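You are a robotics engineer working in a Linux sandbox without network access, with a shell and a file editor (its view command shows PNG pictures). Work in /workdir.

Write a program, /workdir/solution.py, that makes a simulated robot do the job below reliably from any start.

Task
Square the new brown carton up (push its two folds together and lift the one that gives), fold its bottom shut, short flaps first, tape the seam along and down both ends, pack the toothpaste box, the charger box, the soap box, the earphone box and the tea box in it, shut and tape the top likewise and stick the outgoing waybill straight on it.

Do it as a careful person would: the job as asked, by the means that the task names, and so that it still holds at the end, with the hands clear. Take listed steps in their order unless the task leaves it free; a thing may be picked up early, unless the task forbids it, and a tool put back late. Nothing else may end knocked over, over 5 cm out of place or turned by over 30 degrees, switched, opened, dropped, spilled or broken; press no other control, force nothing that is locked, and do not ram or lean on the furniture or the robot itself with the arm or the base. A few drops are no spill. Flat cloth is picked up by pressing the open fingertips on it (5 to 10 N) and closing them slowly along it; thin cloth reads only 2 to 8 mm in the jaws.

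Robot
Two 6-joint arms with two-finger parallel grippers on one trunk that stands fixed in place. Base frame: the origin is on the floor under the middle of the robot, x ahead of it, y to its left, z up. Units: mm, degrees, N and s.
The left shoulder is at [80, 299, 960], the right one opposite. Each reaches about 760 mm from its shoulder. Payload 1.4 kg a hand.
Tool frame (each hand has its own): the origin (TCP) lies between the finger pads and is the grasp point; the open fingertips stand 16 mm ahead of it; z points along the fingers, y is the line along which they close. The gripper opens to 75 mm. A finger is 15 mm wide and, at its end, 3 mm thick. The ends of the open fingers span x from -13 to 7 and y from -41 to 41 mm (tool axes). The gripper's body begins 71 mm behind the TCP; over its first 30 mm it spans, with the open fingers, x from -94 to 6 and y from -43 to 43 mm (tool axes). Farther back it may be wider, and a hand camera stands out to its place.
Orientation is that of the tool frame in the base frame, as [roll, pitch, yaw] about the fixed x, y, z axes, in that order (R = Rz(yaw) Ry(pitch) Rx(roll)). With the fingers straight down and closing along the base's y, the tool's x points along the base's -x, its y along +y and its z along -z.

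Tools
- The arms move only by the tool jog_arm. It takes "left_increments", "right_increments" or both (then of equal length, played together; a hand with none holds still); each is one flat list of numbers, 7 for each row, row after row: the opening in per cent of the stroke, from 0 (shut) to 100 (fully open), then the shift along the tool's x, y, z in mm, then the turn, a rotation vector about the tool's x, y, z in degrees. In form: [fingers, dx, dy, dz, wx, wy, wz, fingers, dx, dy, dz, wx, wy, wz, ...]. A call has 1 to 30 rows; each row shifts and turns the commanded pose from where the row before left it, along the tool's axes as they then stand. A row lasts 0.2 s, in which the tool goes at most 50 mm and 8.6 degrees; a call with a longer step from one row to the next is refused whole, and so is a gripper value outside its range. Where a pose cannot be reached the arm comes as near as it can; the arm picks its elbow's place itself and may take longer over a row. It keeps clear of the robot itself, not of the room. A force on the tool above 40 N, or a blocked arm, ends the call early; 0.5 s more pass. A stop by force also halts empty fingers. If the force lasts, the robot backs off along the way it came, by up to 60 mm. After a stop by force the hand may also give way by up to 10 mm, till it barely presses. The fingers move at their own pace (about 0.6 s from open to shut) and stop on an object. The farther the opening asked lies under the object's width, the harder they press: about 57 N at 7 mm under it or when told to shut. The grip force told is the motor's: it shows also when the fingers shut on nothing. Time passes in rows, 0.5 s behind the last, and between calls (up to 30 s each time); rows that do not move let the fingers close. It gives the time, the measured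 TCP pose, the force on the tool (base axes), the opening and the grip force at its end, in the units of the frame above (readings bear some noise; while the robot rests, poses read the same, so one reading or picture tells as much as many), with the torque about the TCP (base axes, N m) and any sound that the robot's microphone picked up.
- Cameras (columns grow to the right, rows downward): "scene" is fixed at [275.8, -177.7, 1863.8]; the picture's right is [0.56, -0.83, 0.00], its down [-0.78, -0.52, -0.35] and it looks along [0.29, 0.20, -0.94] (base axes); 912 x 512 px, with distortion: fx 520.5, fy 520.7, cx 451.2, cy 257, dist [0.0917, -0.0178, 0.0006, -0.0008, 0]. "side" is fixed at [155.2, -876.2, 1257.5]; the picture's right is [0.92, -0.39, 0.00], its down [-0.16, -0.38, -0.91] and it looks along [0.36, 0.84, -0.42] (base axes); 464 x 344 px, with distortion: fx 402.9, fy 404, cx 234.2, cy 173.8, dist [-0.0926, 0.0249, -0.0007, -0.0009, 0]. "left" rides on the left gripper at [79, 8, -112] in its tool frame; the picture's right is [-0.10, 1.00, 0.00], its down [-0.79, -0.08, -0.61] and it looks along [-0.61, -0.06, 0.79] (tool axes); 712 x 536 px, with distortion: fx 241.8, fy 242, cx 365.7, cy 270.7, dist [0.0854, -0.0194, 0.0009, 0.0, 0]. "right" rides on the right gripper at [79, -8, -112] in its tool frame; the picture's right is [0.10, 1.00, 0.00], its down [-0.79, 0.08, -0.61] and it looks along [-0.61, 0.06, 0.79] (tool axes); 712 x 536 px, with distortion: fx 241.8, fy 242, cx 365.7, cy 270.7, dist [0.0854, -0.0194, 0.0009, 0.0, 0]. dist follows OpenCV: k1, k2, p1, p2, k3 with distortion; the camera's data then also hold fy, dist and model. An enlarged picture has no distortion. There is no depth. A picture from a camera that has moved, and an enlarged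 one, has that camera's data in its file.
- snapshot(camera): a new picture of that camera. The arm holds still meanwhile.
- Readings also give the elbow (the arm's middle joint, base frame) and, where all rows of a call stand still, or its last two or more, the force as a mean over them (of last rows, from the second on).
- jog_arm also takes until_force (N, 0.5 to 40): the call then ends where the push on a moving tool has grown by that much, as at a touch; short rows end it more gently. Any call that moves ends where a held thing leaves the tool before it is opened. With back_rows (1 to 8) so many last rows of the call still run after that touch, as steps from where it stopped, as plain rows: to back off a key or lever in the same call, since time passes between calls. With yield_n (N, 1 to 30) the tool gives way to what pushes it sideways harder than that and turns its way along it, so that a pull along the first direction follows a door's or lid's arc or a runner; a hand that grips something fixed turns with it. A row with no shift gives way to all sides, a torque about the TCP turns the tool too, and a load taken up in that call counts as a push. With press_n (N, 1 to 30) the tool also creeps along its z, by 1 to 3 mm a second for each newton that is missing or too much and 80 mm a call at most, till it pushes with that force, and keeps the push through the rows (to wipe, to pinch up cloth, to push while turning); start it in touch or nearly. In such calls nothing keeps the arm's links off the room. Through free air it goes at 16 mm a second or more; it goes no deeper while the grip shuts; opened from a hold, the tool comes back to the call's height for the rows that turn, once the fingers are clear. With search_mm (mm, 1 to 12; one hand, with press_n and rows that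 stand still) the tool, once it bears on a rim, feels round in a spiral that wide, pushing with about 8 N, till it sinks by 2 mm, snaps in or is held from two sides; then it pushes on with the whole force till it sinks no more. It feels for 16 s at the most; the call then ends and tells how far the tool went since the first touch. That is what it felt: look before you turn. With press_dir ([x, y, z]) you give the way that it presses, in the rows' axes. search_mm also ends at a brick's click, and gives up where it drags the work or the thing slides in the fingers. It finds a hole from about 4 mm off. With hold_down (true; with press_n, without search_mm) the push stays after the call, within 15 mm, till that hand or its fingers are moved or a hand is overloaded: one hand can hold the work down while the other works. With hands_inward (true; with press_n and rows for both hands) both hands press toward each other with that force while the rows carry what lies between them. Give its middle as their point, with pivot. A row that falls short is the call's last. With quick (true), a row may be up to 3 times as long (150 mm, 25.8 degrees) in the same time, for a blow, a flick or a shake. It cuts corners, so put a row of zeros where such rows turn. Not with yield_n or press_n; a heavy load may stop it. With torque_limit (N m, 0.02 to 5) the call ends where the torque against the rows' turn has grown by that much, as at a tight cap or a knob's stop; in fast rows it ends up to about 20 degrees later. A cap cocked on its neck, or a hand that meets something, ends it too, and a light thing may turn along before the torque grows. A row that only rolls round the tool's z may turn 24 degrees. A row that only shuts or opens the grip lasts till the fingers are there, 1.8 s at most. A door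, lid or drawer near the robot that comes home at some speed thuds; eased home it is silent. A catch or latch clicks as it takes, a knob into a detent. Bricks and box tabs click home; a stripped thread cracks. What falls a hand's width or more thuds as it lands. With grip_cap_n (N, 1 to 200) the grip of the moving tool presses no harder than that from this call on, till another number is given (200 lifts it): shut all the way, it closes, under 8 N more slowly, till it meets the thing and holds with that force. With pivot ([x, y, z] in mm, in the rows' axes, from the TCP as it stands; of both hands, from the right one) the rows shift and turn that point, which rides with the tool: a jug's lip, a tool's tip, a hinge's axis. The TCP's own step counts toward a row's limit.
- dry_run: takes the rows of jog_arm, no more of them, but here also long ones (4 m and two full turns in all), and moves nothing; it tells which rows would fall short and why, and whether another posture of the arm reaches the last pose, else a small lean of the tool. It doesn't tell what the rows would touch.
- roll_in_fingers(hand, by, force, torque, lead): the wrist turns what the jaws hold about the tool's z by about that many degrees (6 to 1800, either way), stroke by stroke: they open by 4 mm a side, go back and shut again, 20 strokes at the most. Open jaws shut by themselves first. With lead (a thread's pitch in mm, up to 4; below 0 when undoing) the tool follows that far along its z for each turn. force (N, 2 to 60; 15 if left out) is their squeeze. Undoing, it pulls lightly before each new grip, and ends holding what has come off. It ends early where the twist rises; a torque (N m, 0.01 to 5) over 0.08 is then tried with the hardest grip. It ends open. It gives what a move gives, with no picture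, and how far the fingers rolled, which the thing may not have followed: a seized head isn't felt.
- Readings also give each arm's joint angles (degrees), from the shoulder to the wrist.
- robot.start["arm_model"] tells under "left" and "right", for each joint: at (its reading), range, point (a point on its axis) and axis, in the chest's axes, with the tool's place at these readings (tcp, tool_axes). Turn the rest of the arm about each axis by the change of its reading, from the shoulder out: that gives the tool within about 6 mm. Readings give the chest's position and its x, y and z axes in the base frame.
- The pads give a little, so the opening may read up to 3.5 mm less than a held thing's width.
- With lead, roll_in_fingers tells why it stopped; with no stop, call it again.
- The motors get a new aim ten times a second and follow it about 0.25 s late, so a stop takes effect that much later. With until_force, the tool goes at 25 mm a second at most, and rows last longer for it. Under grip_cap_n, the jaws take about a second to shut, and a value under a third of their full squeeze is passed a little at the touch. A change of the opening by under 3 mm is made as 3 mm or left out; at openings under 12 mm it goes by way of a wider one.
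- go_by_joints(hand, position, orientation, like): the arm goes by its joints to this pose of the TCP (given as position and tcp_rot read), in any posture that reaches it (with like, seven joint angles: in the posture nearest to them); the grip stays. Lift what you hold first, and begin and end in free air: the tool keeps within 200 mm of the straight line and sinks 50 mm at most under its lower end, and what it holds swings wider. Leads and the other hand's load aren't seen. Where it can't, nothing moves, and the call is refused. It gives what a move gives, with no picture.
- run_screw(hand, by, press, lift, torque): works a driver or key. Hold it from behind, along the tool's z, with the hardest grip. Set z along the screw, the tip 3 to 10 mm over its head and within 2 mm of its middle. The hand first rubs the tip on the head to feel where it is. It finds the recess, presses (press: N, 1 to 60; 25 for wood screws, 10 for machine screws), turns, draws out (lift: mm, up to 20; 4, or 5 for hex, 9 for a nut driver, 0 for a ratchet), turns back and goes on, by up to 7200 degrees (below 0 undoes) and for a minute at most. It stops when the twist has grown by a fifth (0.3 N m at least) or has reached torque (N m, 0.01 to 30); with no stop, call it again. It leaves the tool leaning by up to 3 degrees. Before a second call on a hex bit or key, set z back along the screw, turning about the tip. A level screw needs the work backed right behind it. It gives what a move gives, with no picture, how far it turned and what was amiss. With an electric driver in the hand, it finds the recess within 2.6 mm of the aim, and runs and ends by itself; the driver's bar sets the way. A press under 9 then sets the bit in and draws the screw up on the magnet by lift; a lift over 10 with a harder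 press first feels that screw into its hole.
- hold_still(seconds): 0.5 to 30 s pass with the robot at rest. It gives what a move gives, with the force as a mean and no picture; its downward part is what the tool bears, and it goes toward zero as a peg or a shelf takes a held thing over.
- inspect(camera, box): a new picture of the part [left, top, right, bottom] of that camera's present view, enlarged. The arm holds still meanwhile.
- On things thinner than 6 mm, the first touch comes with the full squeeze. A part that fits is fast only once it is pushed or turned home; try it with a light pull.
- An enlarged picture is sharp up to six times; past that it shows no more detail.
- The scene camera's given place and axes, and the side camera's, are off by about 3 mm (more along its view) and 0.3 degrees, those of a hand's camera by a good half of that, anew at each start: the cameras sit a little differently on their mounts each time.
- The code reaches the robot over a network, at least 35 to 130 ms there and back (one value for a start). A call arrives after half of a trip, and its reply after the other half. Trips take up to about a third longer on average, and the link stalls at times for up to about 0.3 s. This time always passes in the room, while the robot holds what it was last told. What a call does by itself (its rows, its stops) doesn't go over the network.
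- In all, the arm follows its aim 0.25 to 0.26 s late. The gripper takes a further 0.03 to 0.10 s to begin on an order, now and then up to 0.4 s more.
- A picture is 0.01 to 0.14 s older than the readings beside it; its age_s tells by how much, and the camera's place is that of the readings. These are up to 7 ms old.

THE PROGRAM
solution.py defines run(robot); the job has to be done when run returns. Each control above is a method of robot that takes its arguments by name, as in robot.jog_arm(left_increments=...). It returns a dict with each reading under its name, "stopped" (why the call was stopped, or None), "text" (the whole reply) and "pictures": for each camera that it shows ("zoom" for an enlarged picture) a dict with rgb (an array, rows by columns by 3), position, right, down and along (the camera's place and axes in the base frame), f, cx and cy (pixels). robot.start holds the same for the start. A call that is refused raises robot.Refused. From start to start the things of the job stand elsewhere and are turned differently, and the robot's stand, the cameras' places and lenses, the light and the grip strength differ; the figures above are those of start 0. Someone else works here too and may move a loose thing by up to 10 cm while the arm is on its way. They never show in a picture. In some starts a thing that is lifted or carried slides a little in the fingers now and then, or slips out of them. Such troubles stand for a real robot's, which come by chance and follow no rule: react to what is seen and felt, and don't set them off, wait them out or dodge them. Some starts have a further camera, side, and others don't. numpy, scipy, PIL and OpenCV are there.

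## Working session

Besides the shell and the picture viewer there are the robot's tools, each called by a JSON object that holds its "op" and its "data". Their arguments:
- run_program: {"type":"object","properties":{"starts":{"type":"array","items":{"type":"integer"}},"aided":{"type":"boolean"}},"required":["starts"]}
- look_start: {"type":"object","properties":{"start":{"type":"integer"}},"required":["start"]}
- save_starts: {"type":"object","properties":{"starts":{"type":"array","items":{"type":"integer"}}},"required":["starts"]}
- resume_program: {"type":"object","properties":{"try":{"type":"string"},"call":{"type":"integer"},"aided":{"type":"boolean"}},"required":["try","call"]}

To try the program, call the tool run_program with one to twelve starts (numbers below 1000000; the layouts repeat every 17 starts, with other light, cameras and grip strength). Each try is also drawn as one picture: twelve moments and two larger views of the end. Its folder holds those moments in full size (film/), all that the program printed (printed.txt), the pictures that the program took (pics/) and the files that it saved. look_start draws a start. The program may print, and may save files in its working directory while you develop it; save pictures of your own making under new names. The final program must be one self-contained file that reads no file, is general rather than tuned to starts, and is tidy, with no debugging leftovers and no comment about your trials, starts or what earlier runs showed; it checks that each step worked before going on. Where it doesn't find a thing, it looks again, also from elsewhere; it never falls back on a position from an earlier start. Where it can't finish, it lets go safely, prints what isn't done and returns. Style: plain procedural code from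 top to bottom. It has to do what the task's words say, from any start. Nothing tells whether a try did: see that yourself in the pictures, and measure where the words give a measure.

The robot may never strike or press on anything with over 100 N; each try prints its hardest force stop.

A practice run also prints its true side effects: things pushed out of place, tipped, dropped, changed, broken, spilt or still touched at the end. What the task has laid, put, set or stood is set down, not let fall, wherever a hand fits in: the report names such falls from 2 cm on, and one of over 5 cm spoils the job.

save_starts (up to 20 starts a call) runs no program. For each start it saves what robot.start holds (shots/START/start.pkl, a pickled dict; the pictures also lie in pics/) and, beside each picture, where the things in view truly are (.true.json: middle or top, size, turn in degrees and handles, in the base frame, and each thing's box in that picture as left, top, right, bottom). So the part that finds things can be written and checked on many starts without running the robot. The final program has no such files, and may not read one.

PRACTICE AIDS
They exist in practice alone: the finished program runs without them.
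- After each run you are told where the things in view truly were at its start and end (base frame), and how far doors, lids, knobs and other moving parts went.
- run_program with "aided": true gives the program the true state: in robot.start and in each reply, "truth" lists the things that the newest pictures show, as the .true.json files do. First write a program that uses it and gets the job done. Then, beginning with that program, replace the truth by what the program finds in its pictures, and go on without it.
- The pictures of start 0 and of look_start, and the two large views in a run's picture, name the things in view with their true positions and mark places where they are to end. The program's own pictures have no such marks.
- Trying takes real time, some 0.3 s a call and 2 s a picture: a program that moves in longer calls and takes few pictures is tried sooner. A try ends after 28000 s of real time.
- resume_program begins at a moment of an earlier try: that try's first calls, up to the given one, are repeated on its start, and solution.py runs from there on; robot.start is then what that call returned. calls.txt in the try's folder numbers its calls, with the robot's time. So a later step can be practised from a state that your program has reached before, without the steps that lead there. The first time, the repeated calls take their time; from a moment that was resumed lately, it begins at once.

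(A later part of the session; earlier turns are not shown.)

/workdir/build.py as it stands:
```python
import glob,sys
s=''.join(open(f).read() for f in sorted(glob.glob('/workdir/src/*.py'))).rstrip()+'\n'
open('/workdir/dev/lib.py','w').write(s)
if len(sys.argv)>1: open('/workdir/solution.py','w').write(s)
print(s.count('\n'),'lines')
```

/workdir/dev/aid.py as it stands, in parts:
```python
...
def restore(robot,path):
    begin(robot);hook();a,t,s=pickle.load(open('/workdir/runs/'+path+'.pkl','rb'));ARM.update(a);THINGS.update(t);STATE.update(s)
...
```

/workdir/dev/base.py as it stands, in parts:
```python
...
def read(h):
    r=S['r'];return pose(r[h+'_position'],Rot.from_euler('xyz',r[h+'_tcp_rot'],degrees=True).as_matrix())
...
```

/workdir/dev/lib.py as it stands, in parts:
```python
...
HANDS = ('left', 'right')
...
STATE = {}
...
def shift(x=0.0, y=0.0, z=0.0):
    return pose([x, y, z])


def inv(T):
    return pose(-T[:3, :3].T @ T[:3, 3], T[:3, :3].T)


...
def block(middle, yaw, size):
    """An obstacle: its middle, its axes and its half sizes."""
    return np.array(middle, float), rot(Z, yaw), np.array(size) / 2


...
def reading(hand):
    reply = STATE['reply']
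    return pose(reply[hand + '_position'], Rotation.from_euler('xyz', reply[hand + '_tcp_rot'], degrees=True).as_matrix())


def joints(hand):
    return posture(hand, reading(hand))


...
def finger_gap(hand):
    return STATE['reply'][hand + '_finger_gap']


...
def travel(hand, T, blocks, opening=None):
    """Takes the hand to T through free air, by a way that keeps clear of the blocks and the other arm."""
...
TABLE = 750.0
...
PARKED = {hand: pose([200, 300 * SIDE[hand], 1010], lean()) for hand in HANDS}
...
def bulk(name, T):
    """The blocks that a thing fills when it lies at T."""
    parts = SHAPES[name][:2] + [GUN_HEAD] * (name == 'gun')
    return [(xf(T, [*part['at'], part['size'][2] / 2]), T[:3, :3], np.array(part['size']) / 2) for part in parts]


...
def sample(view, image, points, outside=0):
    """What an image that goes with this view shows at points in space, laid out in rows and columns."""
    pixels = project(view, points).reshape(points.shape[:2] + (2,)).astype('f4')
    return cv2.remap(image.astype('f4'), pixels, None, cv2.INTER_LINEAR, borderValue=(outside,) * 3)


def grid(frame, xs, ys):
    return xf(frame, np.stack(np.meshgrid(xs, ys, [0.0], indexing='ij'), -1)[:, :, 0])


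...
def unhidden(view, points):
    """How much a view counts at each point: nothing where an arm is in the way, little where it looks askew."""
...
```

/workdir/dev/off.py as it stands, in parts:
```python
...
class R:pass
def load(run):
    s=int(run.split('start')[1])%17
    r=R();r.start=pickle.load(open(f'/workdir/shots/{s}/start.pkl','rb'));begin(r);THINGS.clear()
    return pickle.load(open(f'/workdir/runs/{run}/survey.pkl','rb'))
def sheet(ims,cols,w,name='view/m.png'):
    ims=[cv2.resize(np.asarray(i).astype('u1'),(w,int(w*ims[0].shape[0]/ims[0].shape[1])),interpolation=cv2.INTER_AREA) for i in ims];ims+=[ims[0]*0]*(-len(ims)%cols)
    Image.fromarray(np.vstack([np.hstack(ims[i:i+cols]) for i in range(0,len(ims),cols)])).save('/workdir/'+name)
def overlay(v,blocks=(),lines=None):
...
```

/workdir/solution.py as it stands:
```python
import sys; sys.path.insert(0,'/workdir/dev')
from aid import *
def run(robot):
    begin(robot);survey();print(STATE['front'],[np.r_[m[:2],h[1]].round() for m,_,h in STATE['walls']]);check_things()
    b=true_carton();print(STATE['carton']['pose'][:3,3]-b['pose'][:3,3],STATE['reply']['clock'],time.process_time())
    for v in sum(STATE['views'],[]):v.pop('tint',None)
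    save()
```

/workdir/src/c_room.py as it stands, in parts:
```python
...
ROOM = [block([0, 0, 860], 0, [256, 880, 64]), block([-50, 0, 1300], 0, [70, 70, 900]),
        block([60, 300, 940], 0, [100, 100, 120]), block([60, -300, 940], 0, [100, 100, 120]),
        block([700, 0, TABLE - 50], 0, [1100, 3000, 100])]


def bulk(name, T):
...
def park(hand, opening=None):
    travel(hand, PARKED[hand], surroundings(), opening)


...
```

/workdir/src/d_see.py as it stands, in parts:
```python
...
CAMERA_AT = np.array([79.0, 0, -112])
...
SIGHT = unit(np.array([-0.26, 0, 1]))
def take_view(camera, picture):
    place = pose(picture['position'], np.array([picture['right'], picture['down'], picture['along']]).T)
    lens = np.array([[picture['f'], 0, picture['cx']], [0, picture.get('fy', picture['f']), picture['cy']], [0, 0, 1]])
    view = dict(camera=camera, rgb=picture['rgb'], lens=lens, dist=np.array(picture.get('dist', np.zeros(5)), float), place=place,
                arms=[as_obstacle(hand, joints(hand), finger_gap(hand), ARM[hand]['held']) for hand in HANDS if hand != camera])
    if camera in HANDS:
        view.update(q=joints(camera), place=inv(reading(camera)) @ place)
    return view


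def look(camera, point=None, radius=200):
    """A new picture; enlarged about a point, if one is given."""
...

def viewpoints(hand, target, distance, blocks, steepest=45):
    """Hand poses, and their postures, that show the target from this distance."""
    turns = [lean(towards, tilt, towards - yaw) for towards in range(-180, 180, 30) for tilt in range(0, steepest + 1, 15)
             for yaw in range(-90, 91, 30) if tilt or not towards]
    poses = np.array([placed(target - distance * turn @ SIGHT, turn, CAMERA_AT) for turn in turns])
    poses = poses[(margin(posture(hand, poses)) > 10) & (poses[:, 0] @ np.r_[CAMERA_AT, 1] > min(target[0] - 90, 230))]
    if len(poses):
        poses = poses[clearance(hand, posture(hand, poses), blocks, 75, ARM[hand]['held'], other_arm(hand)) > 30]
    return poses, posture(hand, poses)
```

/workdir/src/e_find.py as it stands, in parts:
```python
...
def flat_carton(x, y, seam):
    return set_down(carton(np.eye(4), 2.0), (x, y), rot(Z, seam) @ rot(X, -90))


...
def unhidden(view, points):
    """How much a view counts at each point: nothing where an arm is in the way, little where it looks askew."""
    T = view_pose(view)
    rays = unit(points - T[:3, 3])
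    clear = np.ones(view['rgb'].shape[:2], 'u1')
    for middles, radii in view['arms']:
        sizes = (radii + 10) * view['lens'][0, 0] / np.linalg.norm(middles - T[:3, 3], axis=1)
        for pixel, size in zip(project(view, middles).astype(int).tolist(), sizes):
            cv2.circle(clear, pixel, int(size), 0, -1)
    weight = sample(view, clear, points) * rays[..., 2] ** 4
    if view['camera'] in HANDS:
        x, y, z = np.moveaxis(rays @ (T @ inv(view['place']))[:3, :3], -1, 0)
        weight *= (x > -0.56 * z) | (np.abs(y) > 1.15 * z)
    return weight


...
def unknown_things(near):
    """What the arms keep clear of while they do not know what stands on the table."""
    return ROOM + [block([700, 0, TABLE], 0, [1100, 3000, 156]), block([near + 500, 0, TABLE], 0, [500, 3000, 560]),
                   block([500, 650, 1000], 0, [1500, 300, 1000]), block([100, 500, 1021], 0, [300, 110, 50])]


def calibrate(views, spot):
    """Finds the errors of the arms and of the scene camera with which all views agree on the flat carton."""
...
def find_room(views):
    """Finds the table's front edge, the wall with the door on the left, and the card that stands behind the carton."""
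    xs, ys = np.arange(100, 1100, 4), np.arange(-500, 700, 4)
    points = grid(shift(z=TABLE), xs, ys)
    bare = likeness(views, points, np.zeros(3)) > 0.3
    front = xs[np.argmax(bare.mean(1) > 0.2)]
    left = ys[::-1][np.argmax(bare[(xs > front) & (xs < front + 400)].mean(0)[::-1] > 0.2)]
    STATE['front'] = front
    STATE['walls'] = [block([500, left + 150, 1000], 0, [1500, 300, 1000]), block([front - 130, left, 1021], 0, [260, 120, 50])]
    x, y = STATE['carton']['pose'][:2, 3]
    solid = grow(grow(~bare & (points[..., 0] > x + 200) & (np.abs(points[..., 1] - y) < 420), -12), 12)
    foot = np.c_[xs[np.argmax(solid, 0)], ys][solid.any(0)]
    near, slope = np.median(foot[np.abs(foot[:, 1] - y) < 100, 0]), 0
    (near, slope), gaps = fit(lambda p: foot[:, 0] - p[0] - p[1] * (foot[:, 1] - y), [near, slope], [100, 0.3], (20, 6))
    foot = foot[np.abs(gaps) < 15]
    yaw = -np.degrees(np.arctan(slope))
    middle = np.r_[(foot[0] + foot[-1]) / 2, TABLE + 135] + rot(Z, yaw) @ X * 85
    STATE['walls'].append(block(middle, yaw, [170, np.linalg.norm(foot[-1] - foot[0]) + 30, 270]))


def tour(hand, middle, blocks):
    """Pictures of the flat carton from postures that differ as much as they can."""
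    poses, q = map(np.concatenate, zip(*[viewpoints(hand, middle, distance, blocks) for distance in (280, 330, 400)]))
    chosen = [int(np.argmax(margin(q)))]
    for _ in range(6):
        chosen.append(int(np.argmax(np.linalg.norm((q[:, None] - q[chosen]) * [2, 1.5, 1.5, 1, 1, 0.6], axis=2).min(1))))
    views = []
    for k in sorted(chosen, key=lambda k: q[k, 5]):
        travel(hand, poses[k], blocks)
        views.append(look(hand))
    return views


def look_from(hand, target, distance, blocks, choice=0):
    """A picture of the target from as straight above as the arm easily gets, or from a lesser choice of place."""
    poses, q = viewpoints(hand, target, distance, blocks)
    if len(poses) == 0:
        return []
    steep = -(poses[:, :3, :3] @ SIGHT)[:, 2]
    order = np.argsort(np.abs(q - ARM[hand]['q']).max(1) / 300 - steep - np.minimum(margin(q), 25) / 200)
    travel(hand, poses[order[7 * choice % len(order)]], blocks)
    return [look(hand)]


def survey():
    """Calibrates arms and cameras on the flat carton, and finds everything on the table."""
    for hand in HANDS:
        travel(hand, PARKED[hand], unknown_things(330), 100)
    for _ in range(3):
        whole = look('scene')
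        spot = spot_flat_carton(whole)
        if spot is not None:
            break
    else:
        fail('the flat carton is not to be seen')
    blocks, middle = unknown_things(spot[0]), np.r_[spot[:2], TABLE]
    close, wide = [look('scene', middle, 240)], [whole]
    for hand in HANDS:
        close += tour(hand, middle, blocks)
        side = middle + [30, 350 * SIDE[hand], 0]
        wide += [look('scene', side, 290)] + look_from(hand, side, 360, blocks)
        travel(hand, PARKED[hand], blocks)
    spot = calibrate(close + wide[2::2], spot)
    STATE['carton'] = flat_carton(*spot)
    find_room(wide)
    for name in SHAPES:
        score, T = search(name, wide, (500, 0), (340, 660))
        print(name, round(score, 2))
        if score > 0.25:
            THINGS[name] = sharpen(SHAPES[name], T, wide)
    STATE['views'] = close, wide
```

{"op": "run_program", "data": {"starts": [0,5,9], "aided": true}}

```text
start 0: the program ran to its end; ended at 86 s after 60 calls; force stops 0; side effects: none; picture: runs/048_start0/film.png
truly, at the start (base frame, mm): new brown carton middle [505.0, 99.0, 752.0], turned -68.0 degrees; toothpaste box middle [484.0, 305.0, 767.0], turned -7.0 degrees; new brown carton inside top [463.0, 82.0, 828.0], turned -68.0 degrees; charger box middle [617.0, 342.0, 767.0], turned -9.0 degrees; soap box middle [493.0, 398.0, 765.0], turned 154.0 degrees; earphone box middle [725.0, 379.0, 764.0], turned 6.0 degrees; tea box middle [676.0, 196.0, 770.0], turned 105.0 degrees; outgoing waybill middle [545.0, -448.0, 825.0], turned -69.0 degrees; new brown carton front bottom flap middle [422.0, 66.0, 752.0], turned to 0.0 degrees (shut 90.0, open 0.0); new brown carton left bottom flap middle [413.0, 100.0, 758.0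], turned to 0.0 degrees (shut 90.0, open 0.0); new brown carton back bottom flap middle [478.0, -74.0, 761.0], turned to 0.0 degrees (shut 90.0, open 0.0); new brown carton left wall middle [492.0, 131.0, 758.0], turned to 2.0 degrees (shut 90.0, open 0.0); new brown carton right bottom flap middle [495.0, -105.0, 754.0], turned to -0.0 degrees (shut 90.0, open 0.0); door lever middle [189.0, 572.0, 1021.0], turned to -0.0 degrees (shut 0.0, open 40.0); new brown carton left top flap middle [571.0, 163.0, 758.0], turned to 0.0 degrees (shut 90.0, open 0.0); new brown carton back wall middle [560.0, -41.0, 761.0], turned to 178.0 degrees (shut 90.0, open 0.0)
truly, at the end (base frame, mm): toothpaste box middle [484.0, 305.0, 767.0], turned -7.0 degrees; new brown carton inside top [463.0, 82.0, 828.0], turned -68.0 degrees; charger box middle [617.0, 342.0, 767.0], turned -9.0 degrees; soap box middle [493.0, 398.0, 765.0], turned 154.0 degrees; earphone box middle [725.0, 379.0, 764.0], turned 6.0 degrees; tea box middle [676.0, 196.0, 770.0], turned 105.0 degrees; outgoing waybill middle [545.0, -448.0, 825.0], turned -69.0 degrees; door lever middle [189.0, 572.0, 1021.0], turned to -0.0 degrees (shut 0.0, open 40.0); new brown carton left bottom flap middle [413.0, 100.0, 758.0], turned to 0.0 degrees (shut 90.0, open 0.0); door middle [-100.0, 572.0, 999.0], turned to 0.0 degrees (shut 0.0, open 100.0); new brown carton front bottom flap middle [422.0, 66.0, 752.0], turned to 0.0 degrees (shut 90.0, open 0.0); new brown carton left wall middle [492.0, 131.0, 758.0], turned to 2.0 degrees (shut 90.0, open 0.0); new brown carton right bottom flap middle [495.0, -105.0, 754.0], turned to -0.0 degrees (shut 90.0, open 0.0); new brown carton back bottom flap middle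 [478.0, -74.0, 761.0], turned to 0.0 degrees (shut 90.0, open 0.0)
truly, parts that move: new brown carton front bottom flap turns from 90 (shut) to 0 (open) degrees: 0 at the start, 0 to 0 on the way, 0 at the end; new brown carton left bottom flap turns from 90 (shut) to 0 (open) degrees: 0 at the start, 0 to 0 on the way, 0 at the end; new brown carton back bottom flap turns from 90 (shut) to 0 (open) degrees: 0 at the start, 0 to 0 on the way, 0 at the end; new brown carton left wall turns from 90 (shut) to 0 (open) degrees: 2 at the start, 2 to 2 on the way, 2 at the end; new brown carton right bottom flap turns from 90 (shut) to 0 (open) degrees: -0 at the start, -0 to -0 on the way, -0 at the end; door lever turns from 0 (shut) to 40 (open) degrees: -0 at the start, -0 to -0 on the way, -0 at the end; new brown carton left top flap turns from 90 (shut) to 0 (open) degrees: 0 at the start, 0 to 0 on the way, 0 at the end; new brown carton back wall turns from 90 (shut) to 0 (open) degrees: 178 at the start, 178 to 178 on the way, 178 at the end
toothpaste box 0.59
charger box 0.78
soap box 0.7
earphone box 0.79
tea box 0.71
gun 0.48
feeder 0.69
316 [array([500., 682., 150.]), array([186., 532.,  60.]), array([882.,  69., 218.])]
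tooth [-4 -5 -1] charg [-5 -4  4] soap  [-3 -6  0] earph [-7 -9  0] tea b [-12  -9  -1] feede [-10  -4  -1]
[-6.9 -5.4  0. ] 78.4 9.211233427
saved state at 78.4

start 5: the program ran to its end; ended at 83 s after 60 calls; force stops 0; side effects: none; picture: runs/048_start5/film.png
truly, at the start (base frame, mm): new brown carton middle [350.0, 60.0, 752.0], turned -90.0 degrees; toothpaste box middle [250.0, 403.0, 767.0], turned -106.0 degrees; new brown carton inside top [305.0, 60.0, 828.0], turned -90.0 degrees; charger box middle [538.0, 76.0, 767.0], turned -22.0 degrees; soap box middle [374.0, 387.0, 765.0], turned 83.0 degrees; earphone box middle [506.0, 279.0, 764.0], turned 173.0 degrees; tea box middle [236.0, 237.0, 770.0], turned -86.0 degrees; outgoing waybill middle [340.0, -455.0, 825.0], turned -90.0 degrees; new brown carton back bottom flap middle [261.0, -90.0, 761.0], turned to 0.0 degrees (shut 90.0, open 0.0); new brown carton back wall middle [350.0, -90.0, 761.0], turned to 178.0 degrees (shut 90.0, open 0.0); new brown carton right bottom flap middle [265.0, -125.0, 754.0], turned to -0.0 degrees (shut 90.0, open 0.0); new brown carton right wall middle [350.0, -125.0, 754.0], turned to 2.0 degrees (shut 90.0, open 0.0); new brown carton front bottom flap middle [261.0, 60.0, 752.0], turned to 0.0 degrees (shut 90.0, open 0.0); new brown carton left bottom flap middle [265.0, 95.0, 758.0], turned to 0.0 degrees (shut 90.0, open 0.0); new brown carton left wall middle [350.0, 95.0, 758.0], turned to 2.0 degrees (shut 90.0, open 0.0); new brown carton back top flap middle [439.0, -90.0, 761.0], turned to 0.0 degrees (shut 90.0, open 0.0)
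truly, at the end (base frame, mm): toothpaste box middle [250.0, 403.0, 767.0], turned -106.0 degrees; new brown carton inside top [305.0, 60.0, 828.0], turned -90.0 degrees; charger box middle [538.0, 76.0, 767.0], turned -22.0 degrees; soap box middle [374.0, 387.0, 765.0], turned 83.0 degrees; earphone box middle [506.0, 279.0, 764.0], turned 173.0 degrees; tea box middle [236.0, 237.0, 770.0], turned -86.0 degrees; outgoing waybill middle [340.0, -455.0, 825.0], turned -90.0 degrees; door lever middle [39.0, 522.0, 1021.0], turned to -0.0 degrees (shut 0.0, open 40.0); blue tape gun middle [384.0, -306.0, 779.0], turned 10.0 degrees; new brown carton right bottom flap middle [265.0, -125.0, 754.0], turned to -0.0 degrees (shut 90.0, open 0.0); label feeder middle [376.0, -455.0, 787.0], turned -90.0 degrees; new brown carton left bottom flap middle [265.0, 95.0, 758.0], turned to 0.0 degrees (shut 90.0, open 0.0); new brown carton back bottom flap middle [261.0, -90.0, 761.0], turned to 0.0 degrees (shut 90.0, open 0.0); new brown carton right wall middle [350.0, -125.0, 754.0], turned to 2.0 degrees (shut 90.0, open 0.0); new brown carton left wall middle [350.0, 95.0, 758.0], turned to 2.0 degrees (shut 90.0, open 0.0); new brown carton front bottom flap middle [261.0, 60.0, 752.0], turned to 0.0 degrees (shut 90.0, open 0.0)
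truly, parts that move: new brown carton back bottom flap turns from 90 (shut) to 0 (open) degrees: 0 at the start, 0 to 0 on the way, 0 at the end; new brown carton back wall turns from 90 (shut) to 0 (open) degrees: 178 at the start, 178 to 178 on the way, 178 at the end; new brown carton right bottom flap turns from 90 (shut) to 0 (open) degrees: -0 at the start, -0 to -0 on the way, -0 at the end; new brown carton right wall turns from 90 (shut) to 0 (open) degrees: 2 at the start, 2 to 2 on the way, 2 at the end; new brown carton front bottom flap turns from 90 (shut) to 0 (open) degrees: 0 at the start, 0 to 0 on the way, 0 at the end; new brown carton left bottom flap turns from 90 (shut) to 0 (open) degrees: 0 at the start, 0 to 0 on the way, 0 at the end; new brown carton left wall turns from 90 (shut) to 0 (open) degrees: 2 at the start, 2 to 2 on the way, 2 at the end; new brown carton back top flap turns from 90 (shut) to 0 (open) degrees: 0 at the start, 0 to 0 on the way, 0 at the end
toothpaste box 0.38
charger box 0.85
soap box 0.8
earphone box 0.84
tea box 0.64
gun 0.47
feeder 0.73
168 [array([500., 638., 150.]), array([ 38., 488.,  60.]), array([713., -28., 215.])]
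tooth [-5 -1  0] charg [-5  0  0] soap  [-5  0 -1] earph [-4  0  1] tea b [-5  1  0] gun [ 1  0 -1] feede [-4  0  0]
[-4.6  0.3  0.1] 75.4 9.213203977
saved state at 75.4

start 9: the program ran to its end; ended at 86 s after 60 calls; force stops 0; side effects: none; picture: runs/048_start9/film.png
truly, at the start (base frame, mm): new brown carton middle [302.0, 110.0, 752.0], turned -77.0 degrees; toothpaste box middle [207.0, 385.0, 767.0], turned 70.0 degrees; new brown carton inside top [259.0, 100.0, 828.0], turned -77.0 degrees; charger box middle [523.0, 171.0, 767.0], turned -101.0 degrees; soap box middle [308.0, 459.0, 765.0], turned -104.0 degrees; earphone box middle [311.0, 332.0, 764.0], turned 179.0 degrees; tea box middle [420.0, 348.0, 770.0], turned 105.0 degrees; outgoing waybill middle [217.0, -445.0, 825.0], turned -86.0 degrees; new brown carton back bottom flap middle [249.0, -56.0, 761.0], turned to 0.0 degrees (shut 90.0, open 0.0); new brown carton back wall middle [335.0, -36.0, 761.0], turned to 178.0 degrees (shut 90.0, open 0.0); new brown carton right bottom flap middle [260.0, -89.0, 754.0], turned to -0.0 degrees (shut 90.0, open 0.0); new brown carton right wall middle [343.0, -71.0, 754.0], turned to 2.0 degrees (shut 90.0, open 0.0); new brown carton back top flap middle [422.0, -17.0, 761.0], turned to 0.0 degrees (shut 90.0, open 0.0); new brown carton front bottom flap middle [216.0, 90.0, 752.0], turned to 0.0 degrees (shut 90.0, open 0.0); new brown carton right top flap middle [426.0, -52.0, 754.0], turned to -0.0 degrees (shut 90.0, open 0.0); new brown carton left bottom flap middle [212.0, 126.0, 758.0], turned to 0.0 degrees (shut 90.0, open 0.0)
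truly, at the end (base frame, mm): toothpaste box middle [207.0, 385.0, 767.0], turned 70.0 degrees; new brown carton inside top [259.0, 100.0, 828.0], turned -77.0 degrees; charger box middle [523.0, 171.0, 767.0], turned -101.0 degrees; soap box middle [308.0, 459.0, 765.0], turned -104.0 degrees; earphone box middle [311.0, 332.0, 764.0], turned 179.0 degrees; tea box middle [420.0, 348.0, 770.0], turned 105.0 degrees; outgoing waybill middle [217.0, -445.0, 825.0], turned -86.0 degrees; label feeder middle [253.0, -442.0, 787.0], turned -86.0 degrees; blue tape gun middle [340.0, -265.0, 779.0], turned 1.0 degrees; new brown carton left bottom flap middle [212.0, 126.0, 758.0], turned to 0.0 degrees (shut 90.0, open 0.0); new brown carton left wall middle [295.0, 144.0, 758.0], turned to 2.0 degrees (shut 90.0, open 0.0); new brown carton front bottom flap middle [216.0, 90.0, 752.0], turned to 0.0 degrees (shut 90.0, open 0.0); new brown carton left top flap middle [377.0, 163.0, 758.0], turned to 0.0 degrees (shut 90.0, open 0.0); new brown carton right bottom flap middle [260.0, -89.0, 754.0], turned to -0.0 degrees (shut 90.0, open 0.0); door lever middle [-11.0, 572.0, 1021.0], turned to -0.0 degrees (shut 0.0, open 40.0); new brown carton back bottom flap middle [249.0, -56.0, 761.0], turned to 0.0 degrees (shut 90.0, open 0.0)
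truly, parts that move: new brown carton back bottom flap turns from 90 (shut) to 0 (open) degrees: 0 at the start, 0 to 0 on the way, 0 at the end; new brown carton back wall turns from 90 (shut) to 0 (open) degrees: 178 at the start, 178 to 178 on the way, 178 at the end; new brown carton right bottom flap turns from 90 (shut) to 0 (open) degrees: -0 at the start, -0 to -0 on the way, -0 at the end; new brown carton right wall turns from 90 (shut) to 0 (open) degrees: 2 at the start, 2 to 2 on the way, 2 at the end; new brown carton back top flap turns from 90 (shut) to 0 (open) degrees: 0 at the start, 0 to 0 on the way, 0 at the end; new brown carton front bottom flap turns from 90 (shut) to 0 (open) degrees: 0 at the start, 0 to 0 on the way, 0 at the end; new brown carton right top flap turns from 90 (shut) to 0 (open) degrees: -0 at the start, -0 to -0 on the way, -0 at the end; new brown carton left bottom flap turns from 90 (shut) to 0 (open) degrees: 0 at the start, 0 to 0 on the way, 0 at the end
toothpaste box 0.3
charger box 0.88
soap box 0.44
earphone box 0.72
tea box 0.6
gun 0.49
feeder 0.45
176 [array([500., 674., 150.]), array([ 46., 524.,  60.]), array([697.,  82., 211.])]
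tooth [  6 -48  13] charg [-11 -11   0] soap  [  7 -40  89] earph [ -8 -12  -1] tea b [-16 -25 -88] gun [-10 -12  -2] feede [276 588 -84]
[-9.3 -9.  -0.1] 77.3 9.052614817
saved state at 77.3
```

```bash
cd /workdir; cat >> dev/off.py <<'EOF'
def rest(path):
    s=int(path.split('start')[1].split('/')[0])%17
    r=R();r.start=pickle.load(open(f'/workdir/shots/{s}/start.pkl','rb'));THINGS.clear();restore(r,path)
def thing_blocks(): return [b for n,T in THINGS.items() for b in bulk(n,T)]
def ortho(v,z=TABLE+30,xs=np.arange(800,100,-3),ys=np.arange(650,-650,-3)):
    P=grid(shift(z=z),xs,ys);im=sample(v,v['rgb'],P);w=unhidden(v,P);im[w==0]*=[1,.3,.3];return im
EOF
cat > t10.py <<'EOF'
import sys; sys.path.insert(0,'/workdir/dev')
from off import *
rest('048_start9/state');close,wide=STATE['views']
sheet([ortho(v) for v in wide]+[cv2.resize(overlay(wide[2],thing_blocks()),(434,234))],3,434)
EOF
python t10.py
```

```text
(no output)
```

View /workdir/view/m.png

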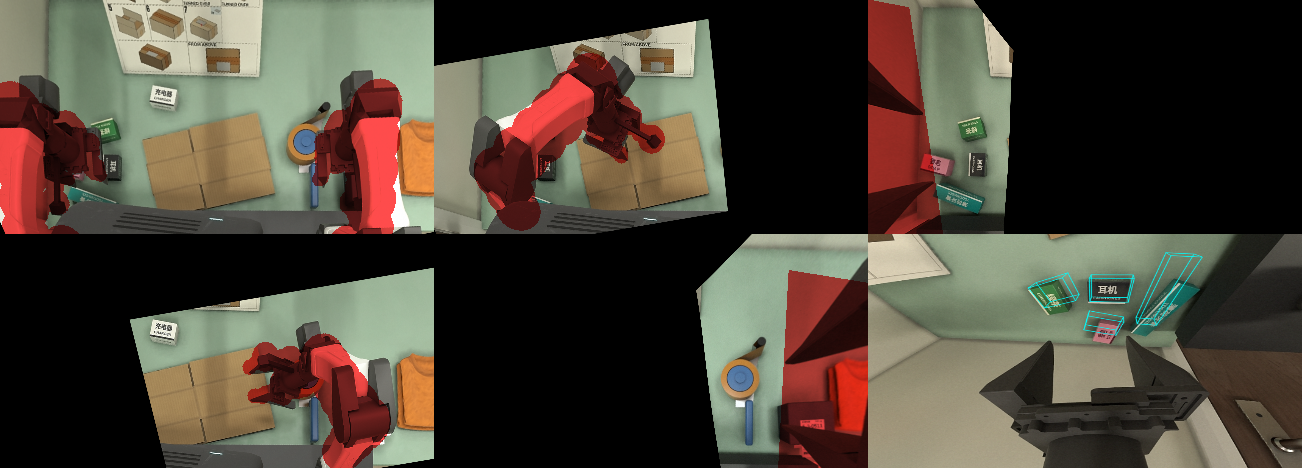

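```bash
cd /workdir; python - <<'EOF'
p='/workdir/src/e_find.py';s=open(p).read()
s=s.replace('''        weight *= (x > -0.56 * z) | (np.abs(y) > 1.15 * z)
''','''        between = (np.abs(y) < (view['gap'] / 2 - 6) / 160 * np.hypot(x, z)) & (x > -1.3 * z)
        weight *= (x > -0.55 * z) | (np.abs(y) > (view['gap'] / 2 + 24) / 72 * np.abs(x)) | between
    else:
        weight *= points[..., 0] > 190
''')
s=s.replace('''def survey():''','''def look_round(views, blocks):
    """Adds pictures from the hands of those parts of the table that the arms hid from the scene camera."""
    x = STATE['carton']['pose'][0, 3]
    points = grid(shift(z=TABLE + 35), np.arange(max(x - 190, 150), x + 260, 10), np.arange(-550, 510, 10))
    for _ in range(6):
        unseen = sum(unhidden(view, points) for view in views) < 0.35
        depth = cv2.distanceTransform(np.pad(unseen, 1).astype('u1'), cv2.DIST_L2, 3)[1:-1, 1:-1]
        if depth.max() < 2.5:
            break
        target = points.reshape(-1, 3)[np.argmax(depth)]
        views += look_from(HANDS[int(target[1] < 0)], target, 340, blocks)


def survey():''')
a=s.index("    close, wide = [look('scene', middle, 240)], [whole]");b=s.index("    find_room(wide)")
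s=s[:a]+'''    close, wide = [look('scene', middle, 240)], [whole]
    for hand in HANDS:
        close += tour(hand, middle, blocks)
        travel(hand, PARKED[hand], blocks)
    STATE['carton'] = flat_carton(*calibrate(close, spot))
    look_round(wide, blocks)
    for hand in HANDS:
        travel(hand, PARKED[hand], blocks)
'''+s[b:]
open(p,'w').write(s)
p='/workdir/src/d_see.py';s=open(p).read()
s=s.replace("view.update(q=joints(camera), place=inv(reading(camera)) @ place)","view.update(q=joints(camera), gap=finger_gap(camera), place=inv(reading(camera)) @ place)")
open(p,'w').write(s)
EOF
python build.py; sed -i "s/print(STATE\['front'\]/print(len(STATE['views'][1]),STATE['front']/" solution.py
```

```text
1031 lines
```

{"op": "run_program", "data": {"starts": [9,16], "aided": true}}

```text
start 9: the program ran to its end; ended at 93 s after 63 calls; force stops 0; side effects: none; picture: runs/049_start9/film.png
truly, at the start (base frame, mm): new brown carton middle [302.0, 110.0, 752.0], turned -77.0 degrees; toothpaste box middle [207.0, 385.0, 767.0], turned 70.0 degrees; new brown carton inside top [259.0, 100.0, 828.0], turned -77.0 degrees; charger box middle [523.0, 171.0, 767.0], turned -101.0 degrees; soap box middle [308.0, 459.0, 765.0], turned -104.0 degrees; earphone box middle [311.0, 332.0, 764.0], turned 179.0 degrees; tea box middle [420.0, 348.0, 770.0], turned 105.0 degrees; outgoing waybill middle [217.0, -445.0, 825.0], turned -86.0 degrees; new brown carton back bottom flap middle [249.0, -56.0, 761.0], turned to 0.0 degrees (shut 90.0, open 0.0); new brown carton back wall middle [335.0, -36.0, 761.0], turned to 178.0 degrees (shut 90.0, open 0.0); new brown carton right bottom flap middle [260.0, -89.0, 754.0], turned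 to -0.0 degrees (shut 90.0, open 0.0); new brown carton right wall middle [343.0, -71.0, 754.0], turned to 2.0 degrees (shut 90.0, open 0.0); new brown carton back top flap middle [422.0, -17.0, 761.0], turned to 0.0 degrees (shut 90.0, open 0.0); new brown carton front bottom flap middle [216.0, 90.0, 752.0], turned to 0.0 degrees (shut 90.0, open 0.0); new brown carton right top flap middle [426.0, -52.0, 754.0], turned to -0.0 degrees (shut 90.0, open 0.0); new brown carton left bottom flap middle [212.0, 126.0, 758.0], turned to 0.0 degrees (shut 90.0, open 0.0)
truly, at the end (base frame, mm): new brown carton middle [302.0, 110.0, 752.0], turned -77.0 degrees; toothpaste box middle [207.0, 385.0, 767.0], turned 70.0 degrees; new brown carton inside top [259.0, 100.0, 828.0], turned -77.0 degrees; charger box middle [523.0, 171.0, 767.0], turned -101.0 degrees; soap box middle [308.0, 459.0, 765.0], turned -104.0 degrees; earphone box middle [311.0, 332.0, 764.0], turned 179.0 degrees; tea box middle [420.0, 348.0, 770.0], turned 105.0 degrees; outgoing waybill middle [217.0, -445.0, 825.0], turned -86.0 degrees; label feeder middle [253.0, -442.0, 787.0], turned -86.0 degrees; blue tape gun middle [340.0, -265.0, 779.0], turned 1.0 degrees; new brown carton left bottom flap middle [212.0, 126.0, 758.0], turned to 0.0 degrees (shut 90.0, open 0.0); new brown carton left wall middle [295.0, 144.0, 758.0], turned to 2.0 degrees (shut 90.0, open 0.0); new brown carton right bottom flap middle [260.0, -89.0, 754.0], turned to -0.0 degrees (shut 90.0, open 0.0); new brown carton front bottom flap middle [216.0, 90.0, 752.0], turned to 0.0 degrees (shut 90.0, open 0.0); new brown carton left top flap middle [377.0, 163.0, 758.0], turned to 0.0 degrees (shut 90.0, open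 0.0); door lever middle [-11.0, 572.0, 1021.0], turned to -0.0 degrees (shut 0.0, open 40.0)
truly, parts that move: new brown carton back bottom flap turns from 90 (shut) to 0 (open) degrees: 0 at the start, 0 to 0 on the way, 0 at the end; new brown carton back wall turns from 90 (shut) to 0 (open) degrees: 178 at the start, 178 to 178 on the way, 178 at the end; new brown carton right bottom flap turns from 90 (shut) to 0 (open) degrees: -0 at the start, -0 to -0 on the way, -0 at the end; new brown carton right wall turns from 90 (shut) to 0 (open) degrees: 2 at the start, 2 to 2 on the way, 2 at the end; new brown carton back top flap turns from 90 (shut) to 0 (open) degrees: 0 at the start, 0 to 0 on the way, 0 at the end; new brown carton front bottom flap turns from 90 (shut) to 0 (open) degrees: 0 at the start, 0 to 0 on the way, 0 at the end; new brown carton right top flap turns from 90 (shut) to 0 (open) degrees: -0 at the start, -0 to -0 on the way, -0 at the end; new brown carton left bottom flap turns from 90 (shut) to 0 (open) degrees: 0 at the start, 0 to 0 on the way, 0 at the end
toothpaste box 0.31
charger box 0.85
soap box 0.6
earphone box 0.72
tea box 0.59
gun 0.38
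feeder 0.41
4 192 [array([500., 682., 150.]), array([ 62., 532.,  60.]), array([697.,  83., 213.])]
tooth [ 7 27  0] charg [-10 -11   0] soap  [ 1 -5 -1] earph [-3 -4 -1] tea b [-16 -19 -88] gun [ -4 -10  -1] feede [85 45 85]
[-8.9 -9.6  0.1] 88.6 8.541362117
saved state at 88.6

start 16: the program ran to its end; ended at 72 s after 54 calls; force stops 0; side effects: none; picture: runs/049_start16/film.png
truly, at the start (base frame, mm): new brown carton middle [500.0, 110.0, 752.0], turned -90.0 degrees; toothpaste box middle [378.0, 442.0, 767.0], turned -103.0 degrees; new brown carton inside top [455.0, 110.0, 828.0], turned -90.0 degrees; charger box middle [420.0, 312.0, 767.0], turned 28.0 degrees; soap box middle [568.0, 400.0, 765.0], turned 120.0 degrees; earphone box middle [683.0, 219.0, 764.0], turned 124.0 degrees; tea box middle [666.0, 398.0, 770.0], turned -55.0 degrees; outgoing waybill middle [490.0, -405.0, 825.0], turned -90.0 degrees; new brown carton back bottom flap middle [411.0, -40.0, 761.0], turned to 0.0 degrees (shut 90.0, open 0.0); new brown carton left bottom flap middle [415.0, 145.0, 758.0], turned to 0.0 degrees (shut 90.0, open 0.0); new brown carton right bottom flap middle [415.0, -75.0, 754.0], turned to -0.0 degrees (shut 90.0, open 0.0); new brown carton front bottom flap middle [411.0, 110.0, 752.0], turned to 0.0 degrees (shut 90.0, open 0.0); new brown carton left wall middle [500.0, 145.0, 758.0], turned to 2.0 degrees (shut 90.0, open 0.0); new brown carton back wall middle [500.0, -40.0, 761.0], turned to 178.0 degrees (shut 90.0, open 0.0); new brown carton right wall middle [500.0, -75.0, 754.0], turned to 2.0 degrees (shut 90.0, open 0.0); door lever middle [189.0, 572.0, 1021.0], turned to -0.0 degrees (shut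 0.0, open 40.0)
truly, at the end (base frame, mm): new brown carton middle [500.0, 110.0, 752.0], turned -90.0 degrees; toothpaste box middle [378.0, 442.0, 767.0], turned -103.0 degrees; new brown carton inside top [455.0, 110.0, 828.0], turned -90.0 degrees; charger box middle [420.0, 312.0, 767.0], turned 28.0 degrees; soap box middle [568.0, 400.0, 765.0], turned 120.0 degrees; earphone box middle [683.0, 219.0, 764.0], turned 124.0 degrees; tea box middle [666.0, 398.0, 770.0], turned -55.0 degrees; outgoing waybill middle [490.0, -405.0, 825.0], turned -90.0 degrees; door lever middle [189.0, 572.0, 1021.0], turned to -0.0 degrees (shut 0.0, open 40.0); new brown carton left bottom flap middle [415.0, 145.0, 758.0], turned to 0.0 degrees (shut 90.0, open 0.0); new brown carton front bottom flap middle [411.0, 110.0, 752.0], turned to 0.0 degrees (shut 90.0, open 0.0); door middle [-100.0, 572.0, 999.0], turned to 0.0 degrees (shut 0.0, open 100.0); new brown carton right bottom flap middle [415.0, -75.0, 754.0], turned to -0.0 degrees (shut 90.0, open 0.0); label feeder middle [526.0, -405.0, 787.0], turned -90.0 degrees; new brown carton back bottom flap middle [411.0, -40.0, 761.0], turned to 0.0 degrees (shut 90.0, open 0.0); new brown carton left wall middle [500.0, 145.0, 758.0], turned to 2.0 degrees (shut 90.0, open 0.0)
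truly, parts that move: new brown carton back bottom flap turns from 90 (shut) to 0 (open) degrees: 0 at the start, 0 to 0 on the way, 0 at the end; new brown carton left bottom flap turns from 90 (shut) to 0 (open) degrees: 0 at the start, 0 to 0 on the way, 0 at the end; new brown carton right bottom flap turns from 90 (shut) to 0 (open) degrees: -0 at the start, -0 to -0 on the way, -0 at the end; new brown carton front bottom flap turns from 90 (shut) to 0 (open) degrees: 0 at the start, 0 to 0 on the way, 0 at the end; new brown carton left wall turns from 90 (shut) to 0 (open) degrees: 2 at the start, 2 to 2 on the way, 2 at the end; new brown carton back wall turns from 90 (shut) to 0 (open) degrees: 178 at the start, 178 to 178 on the way, 178 at the end; new brown carton right wall turns from 90 (shut) to 0 (open) degrees: 2 at the start, 2 to 2 on the way, 2 at the end; door lever turns from 0 (shut) to 40 (open) degrees: -0 at the start, -0 to -0 on the way, -0 at the end
toothpaste box 0.51
charger box 0.81
soap box 0.72
earphone box 0.83
tea box 0.62
gun 0.37
feeder 0.65
1 324 [array([500., 686., 150.]), array([194., 536.,  60.]), array([877.,  17., 217.])]
tooth [ 5 -4  0] charg [ 5 -2  0] soap  [ 5 -3  0] earph [-2 -3  0] tea b [ 5 -3  1] feede [ 3 -4  0]
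[ 3.3 -2.6 -0.1] 69.6 6.419349528
saved state at 69.6
```

```bash
cd /workdir; cat > t10.py <<'EOF'
import sys; sys.path.insert(0,'/workdir/dev')
from off import *
rest('049_start9/state');close,wide=STATE['views']
sheet([ortho(v) for v in wide[1:]]+[cv2.resize(overlay(v,thing_blocks()),(434,234)) for v in wide[1:]],3,434)
EOF
python t10.py
```

```text
(no output)
```

View /workdir/view/m.png

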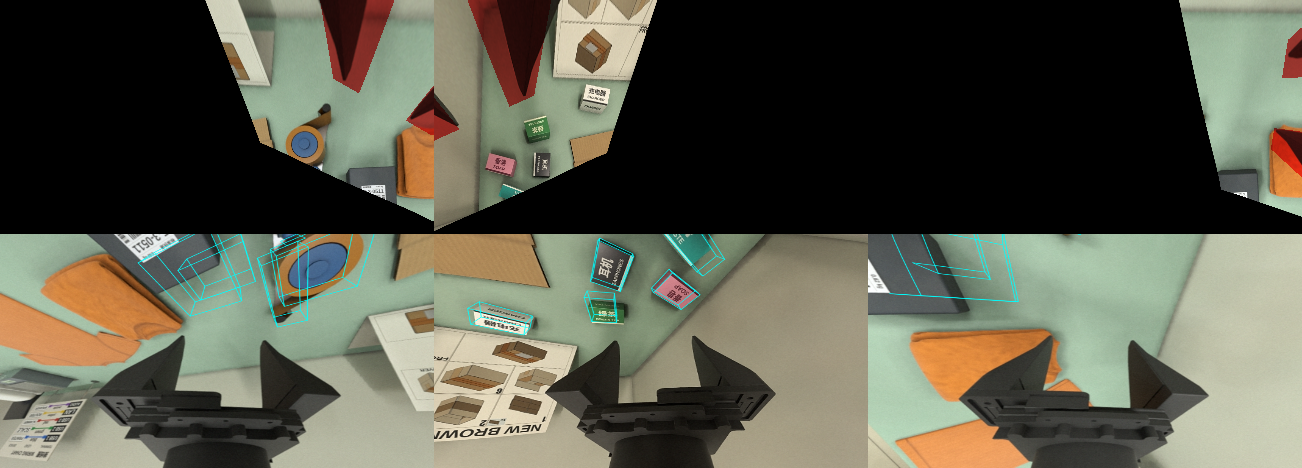

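```bash
cd /workdir; python - <<'EOF'
p='/workdir/src/e_find.py';s=open(p).read()
a=s.index("def look_round");b=s.index("def survey():")
s=s[:a]+'''def look_round(views):
    """Adds pictures from the hands of those parts of the table that the arms hid from the scene camera."""
    x = STATE['carton']['pose'][0, 3]
    points = grid(shift(z=TABLE + 35), np.arange(STATE['front'] - 20, x + 260, 10), np.arange(-540, STATE['left'] - 30, 10))
    tried = np.zeros(points.shape[:2], bool)
    for _ in range(7):
        unseen = (np.max([unhidden(view, points) for view in views], 0) < 0.5) & ~tried
        depth = cv2.distanceTransform(np.pad(unseen, 1).astype('u1'), cv2.DIST_L2, 3)[1:-1, 1:-1]
        if depth.max() < 2.9:
            break
        target = points.reshape(-1, 3)[np.argmax(depth)]
        tried |= np.linalg.norm(points - target, axis=2) < 50
        views += look_from(HANDS[int(target[1] < 0)], target, (340, 290), ROOM + STATE['walls'] + [ANYTHING])


'''+s[b:]
s=s.replace('''    look_round(wide, blocks)
    for hand in HANDS:
        travel(hand, PARKED[hand], blocks)
    find_room(wide)
''','''    find_room(wide + close)
    look_round(wide)
''')
s=s.replace("    STATE['front'] = front\n","    STATE.update(front=front, left=left)\n")
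s=s.replace("    return ROOM + [block([700, 0, TABLE], 0, [1100, 3000, 156]), block(","    return ROOM + [ANYTHING, block(")
s=s.replace("map(np.concatenate, zip(*[viewpoints(hand, middle, distance, blocks) for distance in (280, 330, 400)]))","viewpoints(hand, middle, (280, 330, 400), blocks)")
s=s.replace("def look_from(hand, target, distance, blocks, choice=0):","def look_from(hand, target, distances, blocks, choice=0):").replace("viewpoints(hand, target, distance, blocks)\n    if len","viewpoints(hand, target, distances, blocks)\n    if len")
s=s.replace("    STATE['views'] = close, wide\n","    for hand in HANDS:\n        park(hand)\n    STATE['views'] = close, wide\n")
open(p,'w').write(s)
p='/workdir/src/d_see.py';s=open(p).read()
s=s.replace("def viewpoints(hand, target, distance, blocks, steepest=45):","def viewpoints(hand, target, distances, blocks, steepest=45):").replace("show the target from this distance","show the target from these distances")
s=s.replace("turn, CAMERA_AT) for turn in turns])","turn, CAMERA_AT) for turn in turns for distance in distances])")
open(p,'w').write(s)
p='/workdir/src/c_room.py';s=open(p).read()
s=s.replace("        block([700, 0, TABLE - 50], 0, [1100, 3000, 100])]\n","        block([700, 0, TABLE - 50], 0, [1100, 3000, 100])]\nANYTHING = block([700, 0, TABLE], 0, [1100, 3000, 156])\n")
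open(p,'w').write(s)
EOF
python build.py; cat > t10.py <<'EOF'
import sys; sys.path.insert(0,'/workdir/dev')
from off import *
rest('049_start9/state');close,wide=STATE['views'];find_room(wide[:1]+close);print(STATE['front'],STATE['left'])
B=ROOM + STATE['walls'] + [ANYTHING]
for t in([200,400],[200,460],[250,300],[200,-450],[200,-250],[700,400],[700,-500]):
    poses,q=viewpoints(HANDS[int(t[1]<0)],np.r_[t,785.],(340,290),B)
    print(t,len(q),np.sort(-(poses[:, :3, :3] @ SIGHT)[:, 2])[-3:]*100)
EOF
python t10.py
```

```text
1034 lines
140 472
[200, 400] 26 [100. 100. 100.]
[200, 460] 17 [94.7 96.4 96.4]
[250, 300] 28 [ 99.1 100.  100. ]
[200, -450] 58 [100. 100. 100.]
[200, -250] 42 [100. 100. 100.]
[700, 400] 0 []
[700, -500] 43 [83.8 90.1 90.1]
```

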